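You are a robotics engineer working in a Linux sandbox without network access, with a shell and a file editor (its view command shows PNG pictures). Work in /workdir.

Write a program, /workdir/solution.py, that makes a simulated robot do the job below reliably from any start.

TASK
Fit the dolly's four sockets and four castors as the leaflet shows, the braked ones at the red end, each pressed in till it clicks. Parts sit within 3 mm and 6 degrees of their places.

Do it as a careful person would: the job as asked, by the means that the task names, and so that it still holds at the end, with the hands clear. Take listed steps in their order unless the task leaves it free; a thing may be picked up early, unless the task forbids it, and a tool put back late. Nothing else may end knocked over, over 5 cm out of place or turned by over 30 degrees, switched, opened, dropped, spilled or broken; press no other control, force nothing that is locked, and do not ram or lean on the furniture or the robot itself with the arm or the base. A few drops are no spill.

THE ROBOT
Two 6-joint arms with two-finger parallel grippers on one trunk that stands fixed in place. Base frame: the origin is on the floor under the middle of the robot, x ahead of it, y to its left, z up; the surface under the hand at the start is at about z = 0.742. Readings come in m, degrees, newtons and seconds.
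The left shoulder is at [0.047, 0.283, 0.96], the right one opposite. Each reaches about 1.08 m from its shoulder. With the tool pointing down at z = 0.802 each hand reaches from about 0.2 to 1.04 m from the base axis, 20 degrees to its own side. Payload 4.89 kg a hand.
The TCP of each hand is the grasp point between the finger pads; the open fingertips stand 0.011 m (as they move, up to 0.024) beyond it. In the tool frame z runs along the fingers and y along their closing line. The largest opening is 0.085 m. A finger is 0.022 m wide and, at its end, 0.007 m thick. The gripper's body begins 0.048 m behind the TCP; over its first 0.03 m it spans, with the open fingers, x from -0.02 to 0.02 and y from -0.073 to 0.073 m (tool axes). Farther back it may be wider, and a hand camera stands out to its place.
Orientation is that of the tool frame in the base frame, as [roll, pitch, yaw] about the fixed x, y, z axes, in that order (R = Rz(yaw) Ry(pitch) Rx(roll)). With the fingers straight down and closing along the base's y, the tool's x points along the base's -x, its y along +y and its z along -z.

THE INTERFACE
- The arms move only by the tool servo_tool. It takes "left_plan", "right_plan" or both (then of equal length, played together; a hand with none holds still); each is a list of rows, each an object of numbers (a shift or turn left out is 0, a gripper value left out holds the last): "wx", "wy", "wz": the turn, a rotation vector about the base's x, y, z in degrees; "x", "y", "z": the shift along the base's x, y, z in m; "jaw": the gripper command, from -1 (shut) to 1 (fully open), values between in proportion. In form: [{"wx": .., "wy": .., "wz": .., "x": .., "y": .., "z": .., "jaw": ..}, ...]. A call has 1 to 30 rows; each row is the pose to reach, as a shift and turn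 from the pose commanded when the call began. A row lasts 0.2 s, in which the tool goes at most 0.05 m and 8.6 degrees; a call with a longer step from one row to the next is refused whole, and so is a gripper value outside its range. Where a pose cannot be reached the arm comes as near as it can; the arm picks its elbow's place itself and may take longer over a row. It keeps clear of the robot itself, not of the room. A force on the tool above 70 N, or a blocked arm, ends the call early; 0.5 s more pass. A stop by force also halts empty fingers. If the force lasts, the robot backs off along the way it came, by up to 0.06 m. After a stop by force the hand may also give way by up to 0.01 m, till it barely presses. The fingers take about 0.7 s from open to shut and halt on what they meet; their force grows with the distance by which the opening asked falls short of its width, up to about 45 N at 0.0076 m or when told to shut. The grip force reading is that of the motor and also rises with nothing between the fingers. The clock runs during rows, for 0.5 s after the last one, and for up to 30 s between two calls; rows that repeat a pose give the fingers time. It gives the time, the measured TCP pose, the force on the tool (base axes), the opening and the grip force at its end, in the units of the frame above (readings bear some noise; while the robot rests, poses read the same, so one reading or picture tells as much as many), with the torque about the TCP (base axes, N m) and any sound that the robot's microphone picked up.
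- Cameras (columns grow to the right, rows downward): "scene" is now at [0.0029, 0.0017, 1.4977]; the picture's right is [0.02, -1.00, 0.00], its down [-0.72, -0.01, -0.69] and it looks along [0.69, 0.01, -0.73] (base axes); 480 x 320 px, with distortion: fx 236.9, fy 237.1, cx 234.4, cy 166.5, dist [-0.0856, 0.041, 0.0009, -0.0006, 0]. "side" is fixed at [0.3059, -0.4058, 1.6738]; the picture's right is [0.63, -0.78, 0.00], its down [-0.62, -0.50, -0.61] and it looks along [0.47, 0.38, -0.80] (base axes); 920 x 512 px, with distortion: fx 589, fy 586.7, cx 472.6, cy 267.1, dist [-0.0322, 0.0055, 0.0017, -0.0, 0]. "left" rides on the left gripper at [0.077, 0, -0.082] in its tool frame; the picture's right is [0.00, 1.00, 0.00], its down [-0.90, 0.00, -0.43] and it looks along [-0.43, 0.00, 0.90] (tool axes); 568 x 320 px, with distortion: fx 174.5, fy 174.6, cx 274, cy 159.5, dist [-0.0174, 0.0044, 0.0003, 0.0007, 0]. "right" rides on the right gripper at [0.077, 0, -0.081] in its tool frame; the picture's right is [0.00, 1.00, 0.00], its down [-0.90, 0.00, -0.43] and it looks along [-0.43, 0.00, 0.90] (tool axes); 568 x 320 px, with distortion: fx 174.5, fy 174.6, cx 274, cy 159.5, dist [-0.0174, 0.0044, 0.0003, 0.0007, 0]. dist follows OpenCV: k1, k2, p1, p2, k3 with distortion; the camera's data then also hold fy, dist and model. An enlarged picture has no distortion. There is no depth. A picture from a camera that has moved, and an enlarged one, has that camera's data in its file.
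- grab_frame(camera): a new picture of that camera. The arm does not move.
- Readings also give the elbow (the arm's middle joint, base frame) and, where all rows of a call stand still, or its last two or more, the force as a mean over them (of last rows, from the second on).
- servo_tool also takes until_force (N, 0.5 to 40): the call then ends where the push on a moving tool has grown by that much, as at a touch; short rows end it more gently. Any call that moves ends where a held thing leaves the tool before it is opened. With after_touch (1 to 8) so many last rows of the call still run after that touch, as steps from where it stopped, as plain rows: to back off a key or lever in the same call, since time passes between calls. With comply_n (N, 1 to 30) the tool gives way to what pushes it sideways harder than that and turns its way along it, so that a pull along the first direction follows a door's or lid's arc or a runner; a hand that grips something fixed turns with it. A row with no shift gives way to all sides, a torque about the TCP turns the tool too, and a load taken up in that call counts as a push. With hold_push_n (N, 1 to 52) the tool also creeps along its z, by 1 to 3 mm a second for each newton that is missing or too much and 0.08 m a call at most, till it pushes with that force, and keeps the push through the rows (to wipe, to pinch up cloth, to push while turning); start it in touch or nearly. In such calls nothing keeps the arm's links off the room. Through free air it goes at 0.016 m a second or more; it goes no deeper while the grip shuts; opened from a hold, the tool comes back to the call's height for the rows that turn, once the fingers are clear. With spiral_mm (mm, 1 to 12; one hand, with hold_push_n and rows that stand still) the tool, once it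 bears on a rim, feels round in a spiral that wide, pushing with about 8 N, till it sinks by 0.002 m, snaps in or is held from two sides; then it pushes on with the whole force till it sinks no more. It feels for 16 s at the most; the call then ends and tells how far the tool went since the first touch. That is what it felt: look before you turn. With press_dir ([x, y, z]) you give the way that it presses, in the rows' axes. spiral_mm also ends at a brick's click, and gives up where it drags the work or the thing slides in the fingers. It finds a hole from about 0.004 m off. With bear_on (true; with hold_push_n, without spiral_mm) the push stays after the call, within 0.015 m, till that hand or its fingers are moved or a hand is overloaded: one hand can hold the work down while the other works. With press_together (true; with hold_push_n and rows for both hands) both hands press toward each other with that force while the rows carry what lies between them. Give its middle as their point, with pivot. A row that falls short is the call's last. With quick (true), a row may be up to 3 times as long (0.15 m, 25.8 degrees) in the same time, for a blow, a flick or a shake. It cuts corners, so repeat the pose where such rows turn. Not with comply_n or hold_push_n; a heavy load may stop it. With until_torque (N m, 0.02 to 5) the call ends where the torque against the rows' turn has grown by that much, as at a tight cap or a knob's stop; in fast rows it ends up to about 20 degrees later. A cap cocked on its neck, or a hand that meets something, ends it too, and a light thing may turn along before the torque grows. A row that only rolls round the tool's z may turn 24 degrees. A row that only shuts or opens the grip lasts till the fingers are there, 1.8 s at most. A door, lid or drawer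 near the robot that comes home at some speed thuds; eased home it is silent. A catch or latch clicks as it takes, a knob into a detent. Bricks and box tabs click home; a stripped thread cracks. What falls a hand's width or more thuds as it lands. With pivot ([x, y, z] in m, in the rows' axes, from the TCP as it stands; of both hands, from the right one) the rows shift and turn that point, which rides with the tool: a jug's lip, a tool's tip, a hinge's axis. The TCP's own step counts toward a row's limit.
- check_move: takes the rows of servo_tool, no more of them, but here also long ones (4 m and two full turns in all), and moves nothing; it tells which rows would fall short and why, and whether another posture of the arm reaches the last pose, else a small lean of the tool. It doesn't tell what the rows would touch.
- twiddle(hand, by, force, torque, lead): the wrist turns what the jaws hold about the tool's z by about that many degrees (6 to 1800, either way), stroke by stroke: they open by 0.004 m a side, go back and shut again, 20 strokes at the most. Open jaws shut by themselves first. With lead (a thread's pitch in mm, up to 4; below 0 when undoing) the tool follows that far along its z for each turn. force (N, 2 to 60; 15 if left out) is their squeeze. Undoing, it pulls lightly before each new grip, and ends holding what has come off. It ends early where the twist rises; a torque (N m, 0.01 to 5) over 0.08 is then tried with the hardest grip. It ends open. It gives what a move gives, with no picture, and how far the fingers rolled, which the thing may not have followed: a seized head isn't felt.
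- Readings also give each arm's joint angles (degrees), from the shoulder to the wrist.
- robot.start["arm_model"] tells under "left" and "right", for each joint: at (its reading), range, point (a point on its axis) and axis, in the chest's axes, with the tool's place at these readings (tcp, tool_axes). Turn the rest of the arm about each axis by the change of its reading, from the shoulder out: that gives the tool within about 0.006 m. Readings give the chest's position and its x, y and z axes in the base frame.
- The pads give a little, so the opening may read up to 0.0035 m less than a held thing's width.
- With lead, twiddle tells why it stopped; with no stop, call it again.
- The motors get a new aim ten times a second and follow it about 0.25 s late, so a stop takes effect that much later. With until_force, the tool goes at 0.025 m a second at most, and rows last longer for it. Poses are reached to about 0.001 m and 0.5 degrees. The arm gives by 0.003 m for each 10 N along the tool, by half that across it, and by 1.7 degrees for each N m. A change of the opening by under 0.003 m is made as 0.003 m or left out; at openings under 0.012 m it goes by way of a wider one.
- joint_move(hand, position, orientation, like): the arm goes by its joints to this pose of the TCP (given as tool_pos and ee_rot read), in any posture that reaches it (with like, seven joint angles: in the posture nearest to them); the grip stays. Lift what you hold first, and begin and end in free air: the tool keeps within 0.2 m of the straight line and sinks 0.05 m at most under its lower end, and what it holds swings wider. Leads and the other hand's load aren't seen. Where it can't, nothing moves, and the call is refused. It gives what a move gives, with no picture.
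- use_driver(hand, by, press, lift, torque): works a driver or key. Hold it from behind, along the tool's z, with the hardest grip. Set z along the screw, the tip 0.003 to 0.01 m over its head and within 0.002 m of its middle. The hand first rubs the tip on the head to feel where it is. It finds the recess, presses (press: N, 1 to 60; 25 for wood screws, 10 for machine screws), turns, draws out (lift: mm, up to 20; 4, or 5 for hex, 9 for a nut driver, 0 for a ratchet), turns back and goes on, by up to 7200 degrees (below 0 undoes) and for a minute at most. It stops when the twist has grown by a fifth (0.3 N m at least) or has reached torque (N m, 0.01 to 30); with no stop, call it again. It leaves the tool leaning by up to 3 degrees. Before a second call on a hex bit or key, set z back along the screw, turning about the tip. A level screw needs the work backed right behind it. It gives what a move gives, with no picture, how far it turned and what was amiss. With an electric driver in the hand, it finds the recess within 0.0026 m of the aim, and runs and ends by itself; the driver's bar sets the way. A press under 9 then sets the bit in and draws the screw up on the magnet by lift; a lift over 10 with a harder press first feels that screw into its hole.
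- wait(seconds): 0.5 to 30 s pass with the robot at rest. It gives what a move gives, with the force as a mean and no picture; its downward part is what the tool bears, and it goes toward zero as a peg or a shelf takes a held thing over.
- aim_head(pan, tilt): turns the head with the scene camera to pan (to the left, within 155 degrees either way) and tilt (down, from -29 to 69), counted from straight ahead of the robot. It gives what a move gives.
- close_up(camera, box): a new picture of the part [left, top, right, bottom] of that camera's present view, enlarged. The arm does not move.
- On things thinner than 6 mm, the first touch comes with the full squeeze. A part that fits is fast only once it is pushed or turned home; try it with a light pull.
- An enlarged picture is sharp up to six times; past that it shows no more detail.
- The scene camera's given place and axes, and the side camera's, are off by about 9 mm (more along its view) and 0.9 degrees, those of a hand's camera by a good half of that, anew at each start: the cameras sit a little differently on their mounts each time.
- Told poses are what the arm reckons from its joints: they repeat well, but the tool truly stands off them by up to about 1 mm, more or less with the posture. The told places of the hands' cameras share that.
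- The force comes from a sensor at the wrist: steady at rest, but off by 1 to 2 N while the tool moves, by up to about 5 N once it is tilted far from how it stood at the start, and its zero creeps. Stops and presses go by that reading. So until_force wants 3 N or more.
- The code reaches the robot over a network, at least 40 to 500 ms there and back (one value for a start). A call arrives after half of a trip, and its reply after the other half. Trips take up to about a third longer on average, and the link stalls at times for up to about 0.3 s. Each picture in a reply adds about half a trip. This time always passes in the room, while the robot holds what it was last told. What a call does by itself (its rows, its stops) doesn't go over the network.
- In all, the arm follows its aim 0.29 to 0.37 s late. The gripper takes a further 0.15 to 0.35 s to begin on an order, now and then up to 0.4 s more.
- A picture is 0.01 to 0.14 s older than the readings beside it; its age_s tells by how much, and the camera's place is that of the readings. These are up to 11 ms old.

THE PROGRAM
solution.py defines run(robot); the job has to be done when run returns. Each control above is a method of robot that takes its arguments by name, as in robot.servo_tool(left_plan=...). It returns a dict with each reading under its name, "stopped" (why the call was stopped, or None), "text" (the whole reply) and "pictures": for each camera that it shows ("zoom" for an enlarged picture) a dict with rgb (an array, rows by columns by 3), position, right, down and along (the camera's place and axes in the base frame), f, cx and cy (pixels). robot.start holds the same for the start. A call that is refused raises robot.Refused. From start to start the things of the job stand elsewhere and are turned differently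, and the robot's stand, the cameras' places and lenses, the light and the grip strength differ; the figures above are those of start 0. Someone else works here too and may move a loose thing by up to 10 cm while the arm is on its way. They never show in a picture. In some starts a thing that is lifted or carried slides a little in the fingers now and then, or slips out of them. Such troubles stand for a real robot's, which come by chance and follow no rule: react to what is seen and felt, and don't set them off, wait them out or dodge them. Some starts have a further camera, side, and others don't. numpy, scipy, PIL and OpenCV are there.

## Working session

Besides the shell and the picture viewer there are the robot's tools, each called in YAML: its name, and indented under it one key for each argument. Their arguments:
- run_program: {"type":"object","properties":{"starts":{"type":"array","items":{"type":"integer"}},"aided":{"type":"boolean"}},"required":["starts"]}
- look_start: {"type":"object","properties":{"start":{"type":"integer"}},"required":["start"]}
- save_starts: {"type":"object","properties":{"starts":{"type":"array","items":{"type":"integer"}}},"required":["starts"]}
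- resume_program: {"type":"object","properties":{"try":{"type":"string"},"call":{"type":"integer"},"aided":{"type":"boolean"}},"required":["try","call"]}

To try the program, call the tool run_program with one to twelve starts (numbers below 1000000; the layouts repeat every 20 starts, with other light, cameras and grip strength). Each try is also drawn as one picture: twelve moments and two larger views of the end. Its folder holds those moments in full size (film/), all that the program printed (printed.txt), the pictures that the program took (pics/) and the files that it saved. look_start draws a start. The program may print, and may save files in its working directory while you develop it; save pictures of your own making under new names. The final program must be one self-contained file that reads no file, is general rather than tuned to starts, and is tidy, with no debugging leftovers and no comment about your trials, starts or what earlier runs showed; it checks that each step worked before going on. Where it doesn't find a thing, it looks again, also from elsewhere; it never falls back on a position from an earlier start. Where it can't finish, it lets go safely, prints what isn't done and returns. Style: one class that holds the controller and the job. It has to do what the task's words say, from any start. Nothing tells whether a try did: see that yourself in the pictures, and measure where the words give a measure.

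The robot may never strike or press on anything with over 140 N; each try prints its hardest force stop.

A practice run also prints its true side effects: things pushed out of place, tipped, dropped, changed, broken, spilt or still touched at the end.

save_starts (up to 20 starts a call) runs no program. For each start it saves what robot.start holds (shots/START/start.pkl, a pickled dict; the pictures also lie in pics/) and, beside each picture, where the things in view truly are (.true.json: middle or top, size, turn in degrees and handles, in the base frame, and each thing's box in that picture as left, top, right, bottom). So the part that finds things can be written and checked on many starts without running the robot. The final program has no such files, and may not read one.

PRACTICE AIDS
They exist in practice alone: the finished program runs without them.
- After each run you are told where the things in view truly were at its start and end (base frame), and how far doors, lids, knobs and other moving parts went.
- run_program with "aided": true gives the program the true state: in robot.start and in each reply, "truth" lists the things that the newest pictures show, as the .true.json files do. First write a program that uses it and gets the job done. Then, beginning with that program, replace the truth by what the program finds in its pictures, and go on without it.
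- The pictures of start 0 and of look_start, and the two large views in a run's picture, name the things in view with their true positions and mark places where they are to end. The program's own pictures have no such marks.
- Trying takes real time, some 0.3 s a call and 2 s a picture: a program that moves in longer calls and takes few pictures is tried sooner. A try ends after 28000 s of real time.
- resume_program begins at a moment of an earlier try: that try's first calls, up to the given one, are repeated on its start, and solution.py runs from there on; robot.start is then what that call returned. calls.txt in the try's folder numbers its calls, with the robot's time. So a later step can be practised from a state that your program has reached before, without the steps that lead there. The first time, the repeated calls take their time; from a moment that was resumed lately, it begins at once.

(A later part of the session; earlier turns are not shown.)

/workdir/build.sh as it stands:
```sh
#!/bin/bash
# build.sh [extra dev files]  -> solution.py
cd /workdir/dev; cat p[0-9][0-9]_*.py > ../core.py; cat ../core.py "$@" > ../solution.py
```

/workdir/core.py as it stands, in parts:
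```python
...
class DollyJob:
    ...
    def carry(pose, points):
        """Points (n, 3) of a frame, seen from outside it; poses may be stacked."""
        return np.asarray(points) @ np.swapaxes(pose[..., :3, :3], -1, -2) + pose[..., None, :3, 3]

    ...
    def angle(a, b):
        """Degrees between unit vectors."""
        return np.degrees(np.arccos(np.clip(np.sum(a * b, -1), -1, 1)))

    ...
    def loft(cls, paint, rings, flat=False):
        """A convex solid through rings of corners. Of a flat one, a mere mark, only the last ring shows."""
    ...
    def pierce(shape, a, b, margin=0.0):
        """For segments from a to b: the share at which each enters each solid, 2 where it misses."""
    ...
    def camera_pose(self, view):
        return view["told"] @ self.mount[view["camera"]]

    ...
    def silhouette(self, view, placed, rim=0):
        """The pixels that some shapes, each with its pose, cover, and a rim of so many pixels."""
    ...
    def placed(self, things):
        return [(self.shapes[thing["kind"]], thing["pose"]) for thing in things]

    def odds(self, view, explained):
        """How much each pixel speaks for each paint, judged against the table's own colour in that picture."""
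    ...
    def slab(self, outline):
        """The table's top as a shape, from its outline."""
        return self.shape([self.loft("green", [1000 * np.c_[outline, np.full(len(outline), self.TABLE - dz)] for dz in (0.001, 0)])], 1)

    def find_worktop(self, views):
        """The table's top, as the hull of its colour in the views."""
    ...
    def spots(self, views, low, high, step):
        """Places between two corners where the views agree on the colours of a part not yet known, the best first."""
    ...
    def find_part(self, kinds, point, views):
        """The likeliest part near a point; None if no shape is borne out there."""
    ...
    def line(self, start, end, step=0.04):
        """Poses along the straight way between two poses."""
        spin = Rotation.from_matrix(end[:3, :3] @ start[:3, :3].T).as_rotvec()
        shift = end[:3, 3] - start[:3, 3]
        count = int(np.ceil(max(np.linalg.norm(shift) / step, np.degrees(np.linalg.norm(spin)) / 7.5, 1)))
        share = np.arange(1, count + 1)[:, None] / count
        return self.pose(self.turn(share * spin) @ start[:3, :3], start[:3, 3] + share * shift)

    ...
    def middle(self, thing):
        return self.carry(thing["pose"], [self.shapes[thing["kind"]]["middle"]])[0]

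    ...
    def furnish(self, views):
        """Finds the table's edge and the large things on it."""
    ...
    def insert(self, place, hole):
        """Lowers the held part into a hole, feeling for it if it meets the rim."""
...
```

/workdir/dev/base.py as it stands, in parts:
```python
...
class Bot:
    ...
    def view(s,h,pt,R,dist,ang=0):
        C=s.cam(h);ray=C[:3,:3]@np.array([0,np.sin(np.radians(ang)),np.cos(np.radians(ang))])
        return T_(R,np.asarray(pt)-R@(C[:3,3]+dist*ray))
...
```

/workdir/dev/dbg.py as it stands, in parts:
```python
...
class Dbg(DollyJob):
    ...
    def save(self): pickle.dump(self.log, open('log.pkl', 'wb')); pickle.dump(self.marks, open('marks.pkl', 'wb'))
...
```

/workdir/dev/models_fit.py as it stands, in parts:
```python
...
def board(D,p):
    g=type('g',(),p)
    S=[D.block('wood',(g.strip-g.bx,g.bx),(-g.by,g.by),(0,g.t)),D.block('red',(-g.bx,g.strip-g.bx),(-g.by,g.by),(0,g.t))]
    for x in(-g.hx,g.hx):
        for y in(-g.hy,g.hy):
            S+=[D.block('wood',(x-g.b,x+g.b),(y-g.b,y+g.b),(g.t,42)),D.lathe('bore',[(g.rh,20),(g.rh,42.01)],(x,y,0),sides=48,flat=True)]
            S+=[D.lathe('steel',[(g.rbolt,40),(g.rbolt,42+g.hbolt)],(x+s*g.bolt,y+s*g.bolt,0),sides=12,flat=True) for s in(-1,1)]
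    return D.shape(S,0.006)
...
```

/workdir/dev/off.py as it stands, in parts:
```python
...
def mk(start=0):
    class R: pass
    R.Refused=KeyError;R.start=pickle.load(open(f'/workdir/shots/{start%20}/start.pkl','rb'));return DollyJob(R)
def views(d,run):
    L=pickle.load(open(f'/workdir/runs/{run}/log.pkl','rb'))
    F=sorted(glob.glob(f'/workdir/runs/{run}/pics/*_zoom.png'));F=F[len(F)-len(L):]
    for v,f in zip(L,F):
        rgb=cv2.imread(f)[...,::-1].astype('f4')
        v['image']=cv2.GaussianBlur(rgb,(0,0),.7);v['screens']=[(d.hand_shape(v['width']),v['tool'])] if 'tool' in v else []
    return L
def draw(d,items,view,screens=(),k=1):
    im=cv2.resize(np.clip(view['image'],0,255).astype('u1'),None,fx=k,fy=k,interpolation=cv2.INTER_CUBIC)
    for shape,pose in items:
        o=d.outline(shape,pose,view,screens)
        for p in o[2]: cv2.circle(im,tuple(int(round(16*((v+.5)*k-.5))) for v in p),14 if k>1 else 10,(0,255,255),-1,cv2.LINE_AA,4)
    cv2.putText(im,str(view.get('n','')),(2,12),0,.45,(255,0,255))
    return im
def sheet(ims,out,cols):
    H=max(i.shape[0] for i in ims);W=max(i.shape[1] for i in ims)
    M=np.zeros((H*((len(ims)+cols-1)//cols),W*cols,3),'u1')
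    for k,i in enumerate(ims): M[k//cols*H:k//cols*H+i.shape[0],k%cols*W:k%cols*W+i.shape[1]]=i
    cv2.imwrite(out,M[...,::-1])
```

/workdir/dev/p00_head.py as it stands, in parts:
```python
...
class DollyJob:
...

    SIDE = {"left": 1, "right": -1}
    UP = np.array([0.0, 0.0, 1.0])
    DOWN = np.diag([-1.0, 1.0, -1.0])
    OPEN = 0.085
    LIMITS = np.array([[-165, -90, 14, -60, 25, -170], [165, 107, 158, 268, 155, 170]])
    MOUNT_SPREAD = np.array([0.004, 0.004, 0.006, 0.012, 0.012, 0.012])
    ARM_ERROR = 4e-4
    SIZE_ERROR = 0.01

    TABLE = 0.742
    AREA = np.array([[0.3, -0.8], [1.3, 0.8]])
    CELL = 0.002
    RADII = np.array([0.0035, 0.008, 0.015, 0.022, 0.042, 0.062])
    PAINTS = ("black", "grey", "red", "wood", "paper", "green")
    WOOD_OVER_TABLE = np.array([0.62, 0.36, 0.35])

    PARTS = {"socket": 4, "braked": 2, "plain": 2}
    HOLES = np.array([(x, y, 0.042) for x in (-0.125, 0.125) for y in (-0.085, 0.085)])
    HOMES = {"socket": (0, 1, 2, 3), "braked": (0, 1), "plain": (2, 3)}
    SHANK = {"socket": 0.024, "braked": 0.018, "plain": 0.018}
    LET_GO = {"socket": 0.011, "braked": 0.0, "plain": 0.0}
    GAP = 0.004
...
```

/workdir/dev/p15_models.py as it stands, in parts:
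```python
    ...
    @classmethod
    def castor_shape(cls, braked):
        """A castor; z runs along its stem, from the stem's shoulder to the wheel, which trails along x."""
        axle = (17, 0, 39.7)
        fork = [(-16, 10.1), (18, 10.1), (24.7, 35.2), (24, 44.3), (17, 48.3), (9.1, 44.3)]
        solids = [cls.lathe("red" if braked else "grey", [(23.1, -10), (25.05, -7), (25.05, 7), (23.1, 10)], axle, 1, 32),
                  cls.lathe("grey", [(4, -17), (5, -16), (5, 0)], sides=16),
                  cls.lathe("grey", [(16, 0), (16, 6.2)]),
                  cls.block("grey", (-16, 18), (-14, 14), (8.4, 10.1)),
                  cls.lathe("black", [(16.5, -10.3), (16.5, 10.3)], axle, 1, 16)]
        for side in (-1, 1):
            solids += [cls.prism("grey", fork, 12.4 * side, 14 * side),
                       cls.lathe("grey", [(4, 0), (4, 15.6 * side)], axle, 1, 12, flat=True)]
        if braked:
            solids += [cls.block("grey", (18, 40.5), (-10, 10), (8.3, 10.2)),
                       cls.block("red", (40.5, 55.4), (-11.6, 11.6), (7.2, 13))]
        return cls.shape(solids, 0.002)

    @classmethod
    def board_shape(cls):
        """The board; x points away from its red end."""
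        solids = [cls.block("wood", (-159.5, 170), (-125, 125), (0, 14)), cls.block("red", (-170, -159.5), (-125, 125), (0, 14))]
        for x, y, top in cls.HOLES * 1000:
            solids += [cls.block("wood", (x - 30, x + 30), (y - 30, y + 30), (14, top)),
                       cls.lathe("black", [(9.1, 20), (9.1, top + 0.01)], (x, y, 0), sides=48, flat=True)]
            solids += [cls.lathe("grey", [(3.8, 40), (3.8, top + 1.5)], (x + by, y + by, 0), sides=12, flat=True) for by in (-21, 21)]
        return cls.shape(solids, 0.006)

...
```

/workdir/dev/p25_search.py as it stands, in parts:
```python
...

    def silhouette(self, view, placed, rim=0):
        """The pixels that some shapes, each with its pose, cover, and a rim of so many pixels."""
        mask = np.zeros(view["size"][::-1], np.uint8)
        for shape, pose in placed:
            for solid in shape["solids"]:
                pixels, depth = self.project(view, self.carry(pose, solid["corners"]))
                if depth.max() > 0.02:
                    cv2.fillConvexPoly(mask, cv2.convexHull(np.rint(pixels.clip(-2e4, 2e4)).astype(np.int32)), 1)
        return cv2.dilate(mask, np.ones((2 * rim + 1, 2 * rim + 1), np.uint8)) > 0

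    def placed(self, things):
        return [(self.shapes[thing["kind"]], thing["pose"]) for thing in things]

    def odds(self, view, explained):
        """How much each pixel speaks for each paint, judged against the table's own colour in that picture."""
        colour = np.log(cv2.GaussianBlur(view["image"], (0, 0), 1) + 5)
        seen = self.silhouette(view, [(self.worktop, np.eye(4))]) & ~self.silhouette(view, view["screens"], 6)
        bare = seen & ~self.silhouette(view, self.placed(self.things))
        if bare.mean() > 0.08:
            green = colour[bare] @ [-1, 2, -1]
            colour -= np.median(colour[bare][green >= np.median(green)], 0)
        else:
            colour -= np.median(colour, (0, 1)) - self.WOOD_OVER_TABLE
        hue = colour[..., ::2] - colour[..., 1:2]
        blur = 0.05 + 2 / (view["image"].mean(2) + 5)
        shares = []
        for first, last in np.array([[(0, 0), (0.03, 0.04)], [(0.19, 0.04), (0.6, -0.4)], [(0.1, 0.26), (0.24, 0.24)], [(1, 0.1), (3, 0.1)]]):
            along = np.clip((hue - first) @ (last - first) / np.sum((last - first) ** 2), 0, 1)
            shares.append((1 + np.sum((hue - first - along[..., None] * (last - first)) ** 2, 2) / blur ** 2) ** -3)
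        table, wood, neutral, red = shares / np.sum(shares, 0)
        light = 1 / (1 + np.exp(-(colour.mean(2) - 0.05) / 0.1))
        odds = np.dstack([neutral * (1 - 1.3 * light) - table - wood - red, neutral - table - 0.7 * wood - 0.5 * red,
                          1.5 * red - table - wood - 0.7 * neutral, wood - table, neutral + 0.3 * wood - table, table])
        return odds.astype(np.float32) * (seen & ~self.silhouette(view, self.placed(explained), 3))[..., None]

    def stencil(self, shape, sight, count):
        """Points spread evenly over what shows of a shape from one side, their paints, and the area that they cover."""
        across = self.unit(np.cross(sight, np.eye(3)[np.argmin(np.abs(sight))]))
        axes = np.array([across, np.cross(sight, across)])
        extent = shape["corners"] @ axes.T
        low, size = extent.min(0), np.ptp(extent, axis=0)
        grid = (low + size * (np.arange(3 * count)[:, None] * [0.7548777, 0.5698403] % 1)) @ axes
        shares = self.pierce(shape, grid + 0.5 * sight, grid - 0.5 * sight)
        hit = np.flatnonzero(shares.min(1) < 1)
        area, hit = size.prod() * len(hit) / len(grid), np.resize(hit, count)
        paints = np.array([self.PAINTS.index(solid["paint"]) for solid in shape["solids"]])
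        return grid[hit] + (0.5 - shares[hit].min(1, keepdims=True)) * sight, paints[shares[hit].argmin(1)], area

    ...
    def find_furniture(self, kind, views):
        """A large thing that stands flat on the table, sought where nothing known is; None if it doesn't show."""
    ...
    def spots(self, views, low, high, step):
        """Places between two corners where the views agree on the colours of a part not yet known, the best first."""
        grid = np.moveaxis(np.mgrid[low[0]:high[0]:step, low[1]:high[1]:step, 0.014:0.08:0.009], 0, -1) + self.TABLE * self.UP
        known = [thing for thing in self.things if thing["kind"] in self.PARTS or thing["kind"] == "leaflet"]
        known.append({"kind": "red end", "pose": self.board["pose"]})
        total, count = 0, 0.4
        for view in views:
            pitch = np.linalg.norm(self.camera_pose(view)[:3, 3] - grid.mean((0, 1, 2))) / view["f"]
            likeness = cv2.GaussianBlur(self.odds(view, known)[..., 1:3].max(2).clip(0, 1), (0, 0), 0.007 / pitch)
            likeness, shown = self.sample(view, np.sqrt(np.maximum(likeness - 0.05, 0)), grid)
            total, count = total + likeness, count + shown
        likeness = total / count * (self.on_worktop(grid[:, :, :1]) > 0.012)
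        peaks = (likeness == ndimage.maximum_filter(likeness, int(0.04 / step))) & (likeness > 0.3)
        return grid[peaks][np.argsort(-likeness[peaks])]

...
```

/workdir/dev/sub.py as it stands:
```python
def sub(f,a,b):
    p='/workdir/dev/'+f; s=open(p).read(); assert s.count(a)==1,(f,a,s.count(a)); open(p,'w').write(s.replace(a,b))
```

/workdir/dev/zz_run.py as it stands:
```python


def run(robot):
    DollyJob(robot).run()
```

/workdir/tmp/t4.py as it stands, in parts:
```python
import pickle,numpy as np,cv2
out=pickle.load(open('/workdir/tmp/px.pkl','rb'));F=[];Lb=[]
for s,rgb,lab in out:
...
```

```bash
cd /workdir; cat > tmp/t3.py <<'E'
import sys; sys.path.insert(0,'/workdir/dev')
from off import *
KIND={'dolly board':'board','castor holder':'rack','socket holder':'pegs','dolly leaflet':'leaflet','castor socket':'socket','braked castor':'braked','plain castor':'plain'}
def load(s):
    d=mk(s);V=views(d,[r for r in sorted(glob.glob(f'runs/*_start{s}')) if r[5:8] in ('014','018','019')][-1][5:])
    ALL=V[0].get('all',[]);S=[v for v in V if v['tag']=='survey' or 'overview' in v['tag']]
    P=[v for v in V if 'part' in v and v['part']]
    M={v['camera']:v['mount'] for v in V}
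    return d,V,ALL,S,P,M
if __name__=='__main__':
  for s in map(int,sys.argv[1:]):
    d,V,ALL,S,PV,M=load(s);d.mount.update(M);t0=time.time()
    d.furnish(S);out=[]
    for th in d.things:
        P=th['pose'];k=th['kind'];t=[t for t in ALL if KIND[t['name']]==k]
        out.append('%s %s'%(k,(int(1000*np.linalg.norm(d.middle(th)[:2]-t[0]['centre'][:2])),round((np.degrees(np.arctan2(P[1,0],P[0,0]))-t[0]['yaw']+45)%90-45)) if t else '?'))
    C=np.array([t['centre'] for t in ALL if KIND[t['name']] in d.PARTS])
    sp=d.spots(S,*d.AREA,.004);print(s,out,round(time.time()-t0),'\n   ',' '.join('%d:%d'%(int(np.argmin(np.linalg.norm(C-p,axis=1))),int(1000*np.linalg.norm((C-p)[:,:2],axis=1).min())) for p in sp))
    out=[]
    for i in range(0,len(PV),3):
        vs=PV[i:i+3];t=vs[0]['part'];c=np.array(t['centre']);t0=time.time()
        sp=d.spots(vs,c-.045,c+.045,.003)
        r=d.find_part(list(d.PARTS),min(sp,key=lambda q:np.linalg.norm(q-c)),vs) if len(sp) else None
        if r is None: out.append('NONE '+KIND[t['name']]);continue
        e=1000*np.linalg.norm(d.middle(r)-c);dt=d.angle(r['pose'][:3,2],d.UP)-t['tilt']
        out.append('%s%s %d/%+d %.1f%s'%(r['kind'][0],'' if r['kind']==KIND[t['name']] else 'WRONG',t['tilt'],round(dt),e,' !!' if e>3 or abs(dt)>4 else ''))
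        d.things.append(r)
    print('   ',' | '.join(out),flush=True)
    pickle.dump(d.things,open(f'tmp/things{s}.pkl','wb'))
E
export OMP_NUM_THREADS=1 OPENBLAS_NUM_THREADS=1; (python3 tmp/t3.py 201 205 207 209 211 > tmp/o1 2>&1 &  python3 tmp/t3.py 212 213 215 217 > tmp/o2 2>&1; wait); cat tmp/o1 tmp/o2
```

```text
201 ['board (0, 0)', 'leaflet (2, 0)', 'rack (0, 0)', 'pegs (1, -1)'] 5 
    7:18 4:16 7:185 5:7 0:272 7:163 7:156 7:164 2:6 0:0 1:376 1:342 1:320 6:241 6:207 6:267 6:231 4:67 6:18 1:3 6:41 3:11 3:2 2:265 2:267 2:251 6:13
    s 0/+0 0.4 | s 0/+0 0.4 | s 0/+0 0.5 | s 0/+0 0.5 | b 3/-1 1.0 | p 0/+0 1.7 | b 90/+1 0.8 | p 92/+0 1.6
205 ['board (1, 0)', 'leaflet (3, 0)', 'rack (1, 0)', 'pegs (1, 0)'] 4 
    4:17 5:1 6:3 7:6 3:3 1:263 1:276 1:284 1:293 2:367 1:8 0:4 2:3 2:391 2:400 2:347 1:65 0:44 0:270 0:221 0:242 1:41 0:265 1:235 6:390 6:376 5:454 7:429 2:36 2:346 2:326 2:305 2:327 1:52 3:86 3:84
    s 0/+0 0.9 | s 0/+0 0.9 | s 0/+0 1.3 | s 0/+0 0.8 | b 90/+1 1.1 | p 0/+0 1.4 | b 25/-1 1.6 | p 0/+1 1.3
207 ['board (1, 0)', 'leaflet (5, 0)', 'rack (2, 0)', 'pegs (2, 0)'] 5 
    6:2 7:11 5:48 5:75 3:77 1:70 4:10 5:9 1:6 1:321 0:375 0:344 0:5 7:257 2:2 3:4 2:23 7:295 6:299 6:281 0:380 0:331 6:327 7:131 7:136 5:63 7:155 7:149
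    s 0/+0 1.0 | s 0/+0 1.1 | s 78/+0 1.4 | NONE socket | NONE plain | b 3/+0 1.4 | b 92/+0 1.7 | p 92/+0 1.3
209 ['board (0, 0)', 'leaflet (11, -5)', 'rack (0, 0)', 'pegs (0, 0)'] 4 
    5:8 6:13 7:14 4:4 1:4 3:146 3:134 6:232 3:131 1:361 0:4 7:280 2:2 0:397 3:2 6:225 6:240 6:211 1:350 7:289 7:269 3:403 3:378 0:417 0:389 0:235 0:260 0:304 0:275 0:280 2:199
    s 0/+0 0.9 | s 0/+0 0.6 | s 0/+0 0.9 | s 78/+1 0.7 | b 3/-1 1.2 | p 92/+0 1.3 | p 92/+0 2.0 | b 90/+1 1.0
211 ['board (1, 0)', 'leaflet (2, 0)', 'rack (1, 0)', 'pegs (0, 0)'] 4 
    6:2 5:7 7:2 4:2 6:54 1:4 1:304 6:260 0:379 0:5 5:385 3:3 2:2 0:69 1:332 5:353 5:376 0:367 0:396 5:376 6:98 4:65 4:56 4:103 4:105 7:249 7:244 6:74 4:168 3:91 6:261 6:236 6:267 5:319 4:173 3:63 6:74
    s 0/+0 1.5 | s 0/+0 1.2 | s 0/+0 1.5 | NONE socket | b 90/+1 1.7 | p 92/+0 2.0 | p 0/+57 9.5 !! | b 1/+0 1.4
212 ['board (1, 0)', 'leaflet (4, 0)', 'rack (0, 0)', 'pegs (3, 0)'] 4 
    4:30 5:15 6:14 7:4 6:78 3:67 5:386 7:88 7:54 1:391 4:80 6:53 2:2 2:72 3:3 6:83 0:316 0:324 1:2 1:15 0:288 0:11 2:214 0:37 5:313 5:319 5:325 1:388 7:279 5:377 1:346 1:353 5:329 5:367 1:366 1:358 1:324 6:99 6:92 1:396 7:271 7:275 7:290 0:287 0:293 0:311 4:117 3:147 0:282 0:278 4:92
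    s 180/+0 0.9 | s 0/+0 1.3 | s 0/+0 1.2 | s 0/+0 1.3 | b 105/+0 1.2 | p 92/+0 1.4 | b 91/+0 1.3 | p 0/+0 0.9
213 ['board (1, 0)', 'leaflet (2, 0)', 'rack (0, 0)', 'pegs (1, 0)'] 4 
    7:15 5:3 4:10 7:141 7:148 6:37 0:6 6:31 7:289 3:0 5:152 2:1 0:398 7:163 4:278 4:256 7:315 0:401 0:395 5:134 5:133 0:367 0:401 0:365 0:357 7:324 7:291 7:307 0:418 0:401 5:179 1:9 1:5 0:45 2:72 2:66
    s 0/+0 1.1 | s 0/+0 1.1 | s 0/+0 1.5 | s 0/+0 1.3 | p 92/+0 1.3 | b 25/+1 1.3 | p 92/+0 1.7 | b 105/+0 1.8
215 ['board (1, 0)', 'leaflet (2, 0)', 'rack (0, 0)', 'pegs (2, 0)'] 4 
    4:32 5:12 6:19 7:12 6:241 0:197 2:6 0:7 1:348 1:341 1:321 1:301 7:292 3:6 1:384 1:363 7:256 7:320 7:290 7:266 1:3 6:333 1:331 1:291 1:311 4:169
    s 0/+0 1.2 | s 0/+0 1.2 | s 0/+0 1.3 | s 0/+0 1.1 | b 90/+1 2.4 | p 92/+0 0.6 | p 92/+0 0.2 | b 25/+0 1.6
217 ['board (0, 0)', 'leaflet (3, -1)', 'rack (0, 0)', 'pegs (1, 0)'] 4 
    7:14 6:13 4:10 5:37 1:9 1:298 2:388 2:367 2:417 0:7 2:9 7:302 3:0 7:305 7:338 5:292 5:310 2:346 2:372 4:140
    s 0/+0 1.4 | s 0/+0 1.1 | s 0/+0 0.7 | s 78/+0 1.2 | b 3/-1 1.1 | p 92/+0 1.7 | b 90/+1 1.5 | p 92/+0 0.7
```

```bash
cd /workdir; rm -f tmp/a.png; cat > tmp/lab.py <<'E'
import sys; sys.path.insert(0,'/workdir/tmp')
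from t3 import *
def labels(d,v,things):
    H,W=v['size'][::-1];L=np.full((H,W),-1,int)
    cam=d.camera_pose(v);eye=cam[:3,3]
    bx,by=d.board['pose'][:2,3]
    L[d.silhouette(v,[(d.slab(cv2.boxPoints(((bx+.03,by),(.55,1.1),0))),np.eye(4))])]=5
    Z=np.full((H,W),2.)
    for th in things:
        sh=d.shapes[th['kind']];m=d.silhouette(v,[(sh,th['pose'])]);ys,xs=np.nonzero(m[::2,::2]);ys*=2;xs*=2
        if not len(ys):continue
        inv=np.linalg.inv(th['pose']);ray=np.c_[(xs-v['centre'][0])/v['f'],(ys-v['centre'][1])/v['f'],np.ones(len(xs))]@cam[:3,:3].T
        s=d.pierce(sh,d.carry(inv,[eye])+0*ray,d.carry(inv,eye+ray));z=s.min(1);p=np.array([d.PAINTS.index(q['paint']) for q in sh['solids']])[s.argmin(1)]
        ok=z<Z[ys,xs];Z[ys[ok],xs[ok]]=z[ok];L[ys[ok],xs[ok]]=p[ok]+10*(list(d.shapes).index(th['kind'])+1)
    L[d.silhouette(v,v['screens'],6)]=-1
    L=L[::2,::2].astype('f4');k=np.ones((3,3),'u1')
    L[cv2.erode(L,k)!=cv2.dilate(L,k)]=-1
    return L.astype(int)
if __name__=='__main__':
  rng=np.random.default_rng(0);D=[]
  for s in (104,110,116,119,201,205,209,212,213,215,217):
    d,V,ALL,S,PV,M=load(s);d.mount.update(M);d.things=pickle.load(open(f'tmp/things{s}.pkl','rb'));d.board=d.things[0]
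    for n,v in enumerate(S+PV[::2]):
        L=labels(d,v,d.things);rgb=cv2.GaussianBlur(v['image'],(0,0),1)[::2,::2]
        if (L==5).sum()<500:continue
        c=np.log(rgb[L==5]+5);g=c@[-1,2,-1];ref=np.exp(np.median(c[g>=np.median(g)],0))-5
        for l in np.unique(L[L>=0]):
            p=rgb[L==l];p=p[rng.choice(len(p),min(len(p),150),replace=False)]
            D.append(np.c_[p,np.tile(ref,(len(p),1)),np.full(len(p),l),np.full(len(p),s),np.full(len(p),n<6)])
  np.save('tmp/lab.npy',np.concatenate(D))
E
python3 tmp/lab.py; cat > tmp/pl.py <<'E'
import numpy as np,cv2
D=np.load('tmp/lab.npy');print(np.unique(D[:,6],return_counts=True));print(np.percentile(D[:,3:6],[1,10,50,90,99],axis=0))
rel=np.log(D[:,:3]+5)-np.log(D[:,3:6]+5);hue=rel[:,::2]-rel[:,1:2];lum=rel.mean(1);L=D[:,6].astype(int)
cls={'table':L==5,'board':L==43,'holder':(L==53)|(L==63),'socket':L==10,'grey':(L==21)|(L==31),'red':L==22}
col={'table':(0,160,0),'board':(0,140,255),'holder':(0,200,200),'socket':(0,0,0),'grey':(255,100,0),'red':(0,0,255)}
bands=[(-3,-1.8),(-1.8,-1.2),(-1.2,-.7),(-.7,-.3),(-.3,0),(0,.2),(.2,.35),(.35,2)]
M=np.full((2*420,4*420,3),255,'u1');rng=np.random.default_rng(0)
for b,(lo,hi) in enumerate(bands):
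    im=np.full((420,420,3),255,'u1')
    f=lambda h:(int((h[0]+.3)*300),int((.6-h[1])*300))
    for t in np.arange(-.8,1.2,.2): cv2.line(im,f((t,-2)),f((t,2)),(220,)*3 if abs(t)>.01 else (100,)*3);cv2.line(im,f((-2,t)),f((2,t)),(220,)*3 if abs(t)>.01 else (100,)*3)
    pts=[]
    for j,(k,m) in enumerate(cls.items()):
        mm=m&(lum>lo)&(lum<=hi);h=hue[mm];cv2.putText(im,'%s %.1f%%'%(k,100*mm.sum()/m.sum()),(270,30+14*j),0,.42,col[k])
        pts+=[(p,col[k]) for p in h[rng.permutation(len(h))[:700]]]
    for i in rng.permutation(len(pts)): cv2.circle(im,f(pts[i][0]),1,pts[i][1],-1)
    cv2.putText(im,str((lo,hi)),(5,14),0,.5,(0,0,0));cv2.rectangle(im,(0,0),(419,419),(0,0,0))
    M[b//4*420:b//4*420+420,b%4*420:b%4*420+420]=im
cv2.imwrite('tmp/a.png',M)
E
python3 tmp/pl.py
```

```text
(array([ 5., 10., 20., 21., 22., 30., 31., 42., 43., 53., 63., 74.]), array([29700, 13542,  5069, 10043,  9604,  5052, 11427,  5126, 12512,
       12452, 12470, 10557]))
[[ 58.30784988  66.42739868  42.0866127 ]
 [ 86.38913727  96.50917816  65.67493439]
 [108.46109772 122.25469208  87.12928009]
 [141.00149536 156.94464111 112.81250763]
 [161.87750244 179.12594604 133.53279114]]
```

View /workdir/tmp/a.png

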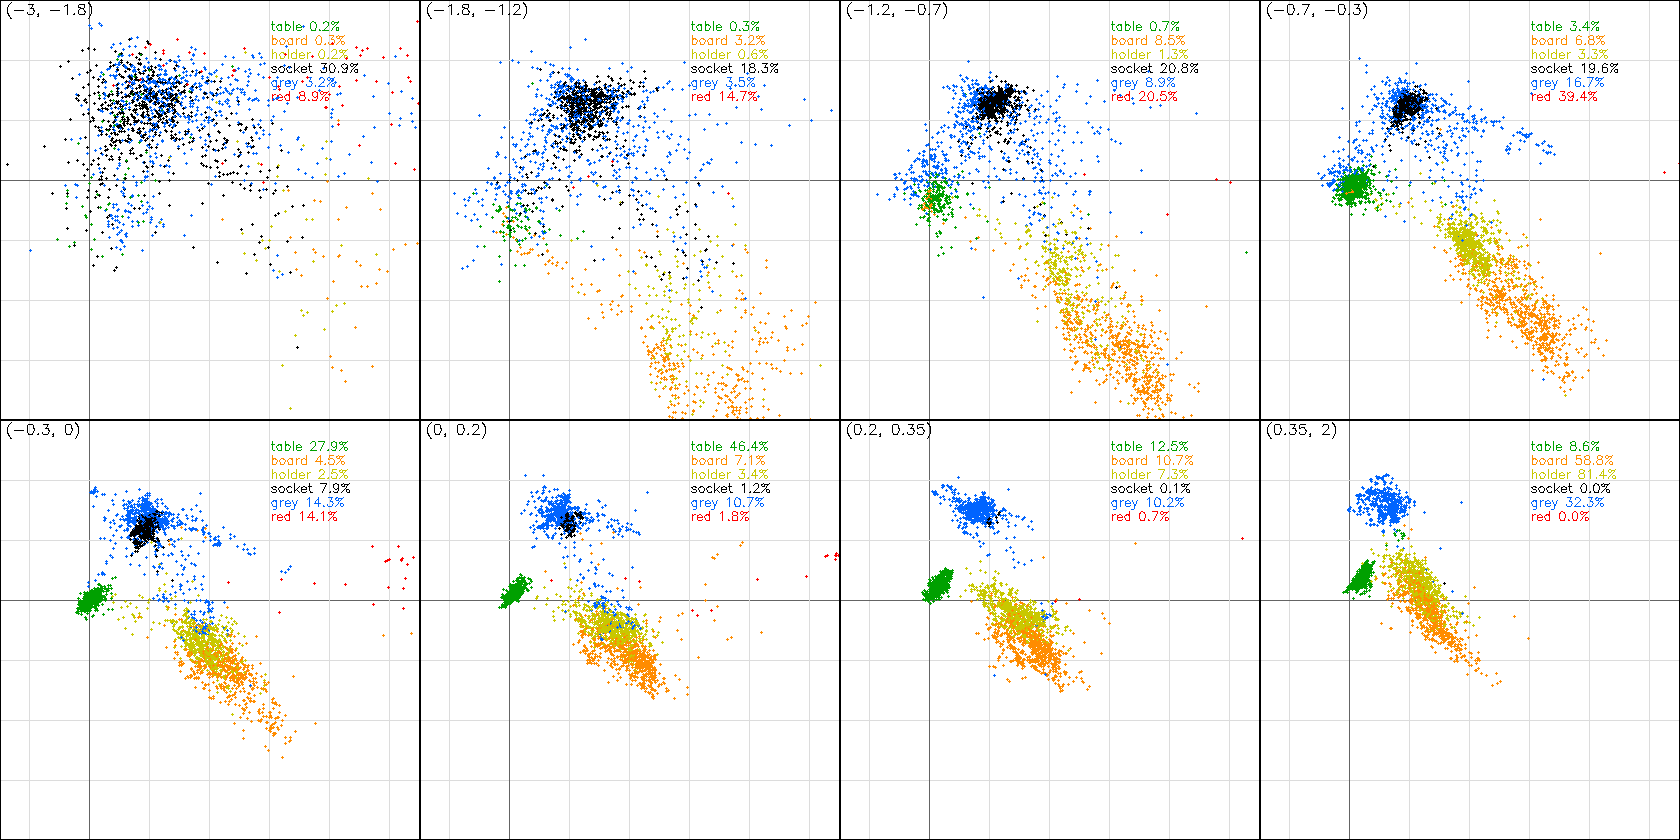

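```bash
cd /workdir; rm -f tmp/a.png; cat > tmp/s2.py <<'E'
import sys; sys.path.insert(0,'/workdir/tmp')
from t3 import *
ims=[]
for a in sys.argv[1:]:
    s,i=map(int,a.split(':'))
    d,V,ALL,S,PV,M=load(s);d.mount.update(M);d.things=pickle.load(open(f'tmp/things{s}.pkl','rb'));d.board=d.things[0];d.find_worktop(S)
    for v in PV[3*i:3*i+3]:
        ims.append(cv2.resize(draw(d,d.placed(d.things[4:]),v)[:,84:484],None,fx=.7,fy=.7,interpolation=cv2.INTER_AREA))
    for v in PV[3*i:3*i+3]:
        o=d.odds(v,[]);ims.append(cv2.resize((np.dstack([o[...,2],o[...,1],o[...,0]]).clip(0,1)*255).astype('u1')[:,84:484],None,fx=.7,fy=.7,interpolation=cv2.INTER_AREA))
sheet(ims,'tmp/a.png',6)
E
python3 tmp/s2.py 207:3 207:4 211:3 211:6
```

```text
(no output)
```

View /workdir/tmp/a.png

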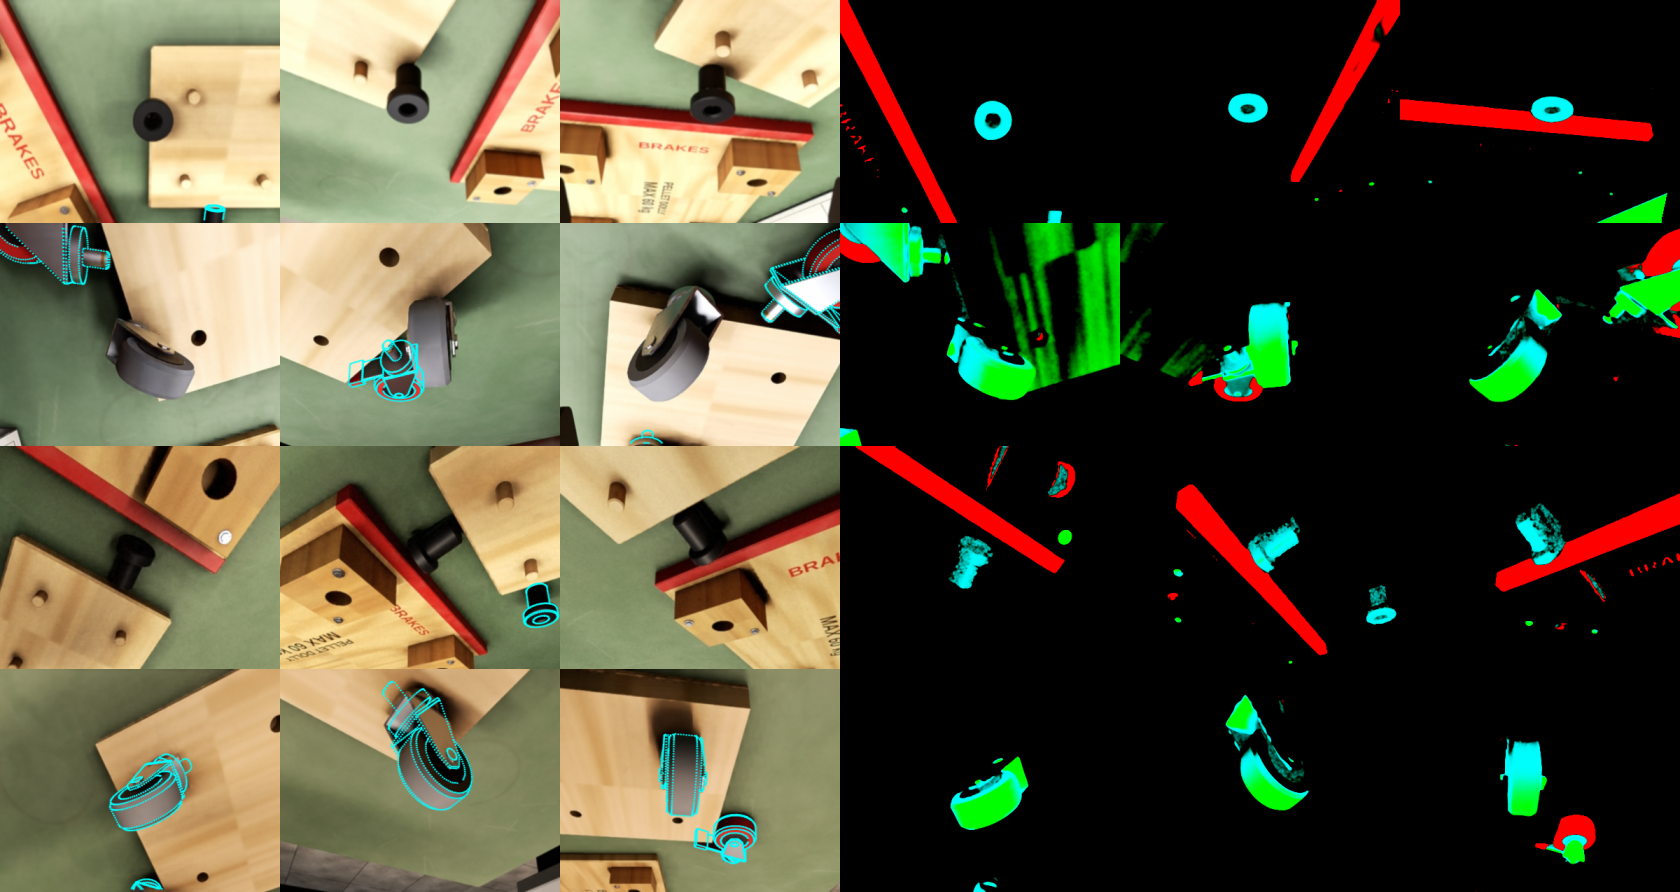

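```bash
cd /workdir; python3 - <<'E'
import sys; sys.path.insert(0,'/workdir/dev')
from sub import sub
s=open('dev/p25_search.py').read()
a=s.index('    def silhouette');b=s.index('    def placed')
s=s[:a]+'''    def silhouette(self, view, placed, rim=0):
        """The pixels that some shapes, each with its pose, cover, and a rim of so many pixels."""
        mask = np.zeros(view["size"][::-1], np.uint8)
        for shape, pose in placed:
            for solid in shape["solids"]:
                local = self.carry(np.linalg.solve(self.camera_pose(view), pose), solid["corners"])
                ahead, behind = local[local[:, 2] > self.NEAR], local[local[:, 2] <= self.NEAR, None]
                cuts = ahead + (behind - ahead) * (self.NEAR - ahead[:, 2:]) / (behind - ahead)[..., 2:]
                local = np.concatenate([ahead, cuts.reshape(-1, 3)])
                if len(local):
                    pixels = local[:, :2] / local[:, 2:] * view["f"] + view["centre"]
                    cv2.fillConvexPoly(mask, cv2.convexHull(np.rint(pixels).astype(np.int32)), 1)
        return cv2.dilate(mask, np.ones((2 * rim + 1, 2 * rim + 1), np.uint8)) > 0

'''+s[b:]
a=s.index('    def odds');b=s.index('    def stencil(')
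s=s[:a]+'''    def odds(self, view, explained):
        """How much each pixel speaks for each paint, judged against the table's own colour in that picture."""
        image = cv2.GaussianBlur(view["image"], (0, 0), 0.8)
        colour = np.log(image + 5)
        seen = self.silhouette(view, [(self.worktop, np.eye(4))]) & ~self.silhouette(view, view["screens"], 6)
        bare = seen & ~self.silhouette(view, self.placed(self.things))
        if bare.mean() > 0.05:
            green = colour[bare] @ [-1, 2, -1] + 0.2 * colour[bare, 1]
            colour -= np.median(colour[bare][green >= np.median(green)], 0)
        else:
            colour -= np.median(colour, (0, 1)) - self.WOOD_OVER_TABLE
        hue, shade = colour[..., ::2] - colour[..., 1:2], colour.mean(2)
        blur = 0.04 + 2 / (image.mean(2) + 5)
        shares = []
        for first, last in self.HUES:
            along = np.clip((hue - first) @ (last - first) / np.sum((last - first) ** 2), 0, 1)
            shares.append((1 + np.sum((hue - first - along[..., None] * (last - first)) ** 2, 2) / blur ** 2) ** -3)
        shares[2] *= 0.5 + (np.exp(-shade) / 1.7) ** 3
        table, wood, neutral, red = shares / np.sum(shares, 0)
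        glare = np.clip((image.max(2) - 230) / 20, 0, 1) * neutral
        stripe = self.silhouette(view, self.placed(self.stripe()), 3) * red
        wood, neutral, red = wood + stripe, neutral - glare, red - stripe
        light = 1 / (1 + np.exp(-(shade - 0.05) / 0.1))
        odds = np.dstack([neutral * (1 - 1.5 * light) - table - wood - red - glare,
                          neutral - table - wood - 0.5 * red - 0.3 * glare,
                          neutral - 0.7 * table - 0.3 * wood + 0.2 * glare,
                          1.5 * red - table - wood - 0.5 * neutral - glare,
                          wood + 0.5 * glare - table, neutral + glare + 0.3 * wood - table, table])
        return odds.astype(np.float32) * (seen & ~self.silhouette(view, self.placed(explained), 3))[..., None]

    def stripe(self):
        return [{"kind": "red end", "pose": thing["pose"]} for thing in self.things if thing["kind"] == "board"]

'''+s[b:]
open('dev/p25_search.py','w').write(s)
sub('p00_head.py','''("black", "grey", "red", "wood", "paper", "green")''','''("black", "grey", "steel", "red", "wood", "paper", "green")
    HUES = np.array([[(0, -0.03), (0.03, 0.05)], [(0.17, 0.1), (0.62, -0.5)], [(0.1, 0.32), (0.26, 0.26)], [(1, 0.15), (3, 0.15)]])''')
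sub('p00_head.py','''    SIZE_ERROR = 0.01
''','''    SIZE_ERROR = 0.01
    NEAR = 0.05
''')
sub('p25_search.py','''        known.append({"kind": "red end", "pose": self.board["pose"]})
''','')
sub('p25_search.py','[..., 1:3].max(2)','[..., [1, 3]].max(2)')
s=open('dev/p15_models.py').read()
a=s.index('    def castor_shape');b=s.index('    def board_shape')
s=s[:a]+s[a:b].replace('("grey", ','("steel", ')+s[b:]
open('dev/p15_models.py','w').write(s)
E
./build.sh zz_run.py; grep -n 'steel' dev/p15_models.py | wc -l; rm tmp/a.png; cat > tmp/s1.py <<'E'
import sys; sys.path.insert(0,'/workdir/tmp')
from t3 import *
ims=[]
for s in map(int,sys.argv[1:]):
    d,V,ALL,S,PV,M=load(s);d.mount.update(M)
    try:d.furnish(S)
    except RuntimeError as e: print(e);d.things=[d.find_furniture('board',S)];d.board=d.things[0]
    known=[t for t in d.things if t['kind']=='leaflet']
    ims+=[draw(d,d.placed(d.things)+[(d.shape([d.loft('green',1000*d.worktop['corners'].reshape(2,-1,3))],.02),np.eye(4))],v) for v in S]
    for v in S:
        o=d.odds(v,known)
        ims.append((np.dstack([o[...,3],o[...,1],o[...,0]]).clip(0,1)*255).astype('u1'))
sheet([cv2.resize(i,None,fx=.55,fy=.55,interpolation=cv2.INTER_AREA) for i in ims],'tmp/a.png',6)
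E
python3 tmp/s1.py 218 209 110
```

```text
6
the leaflet was not found
```

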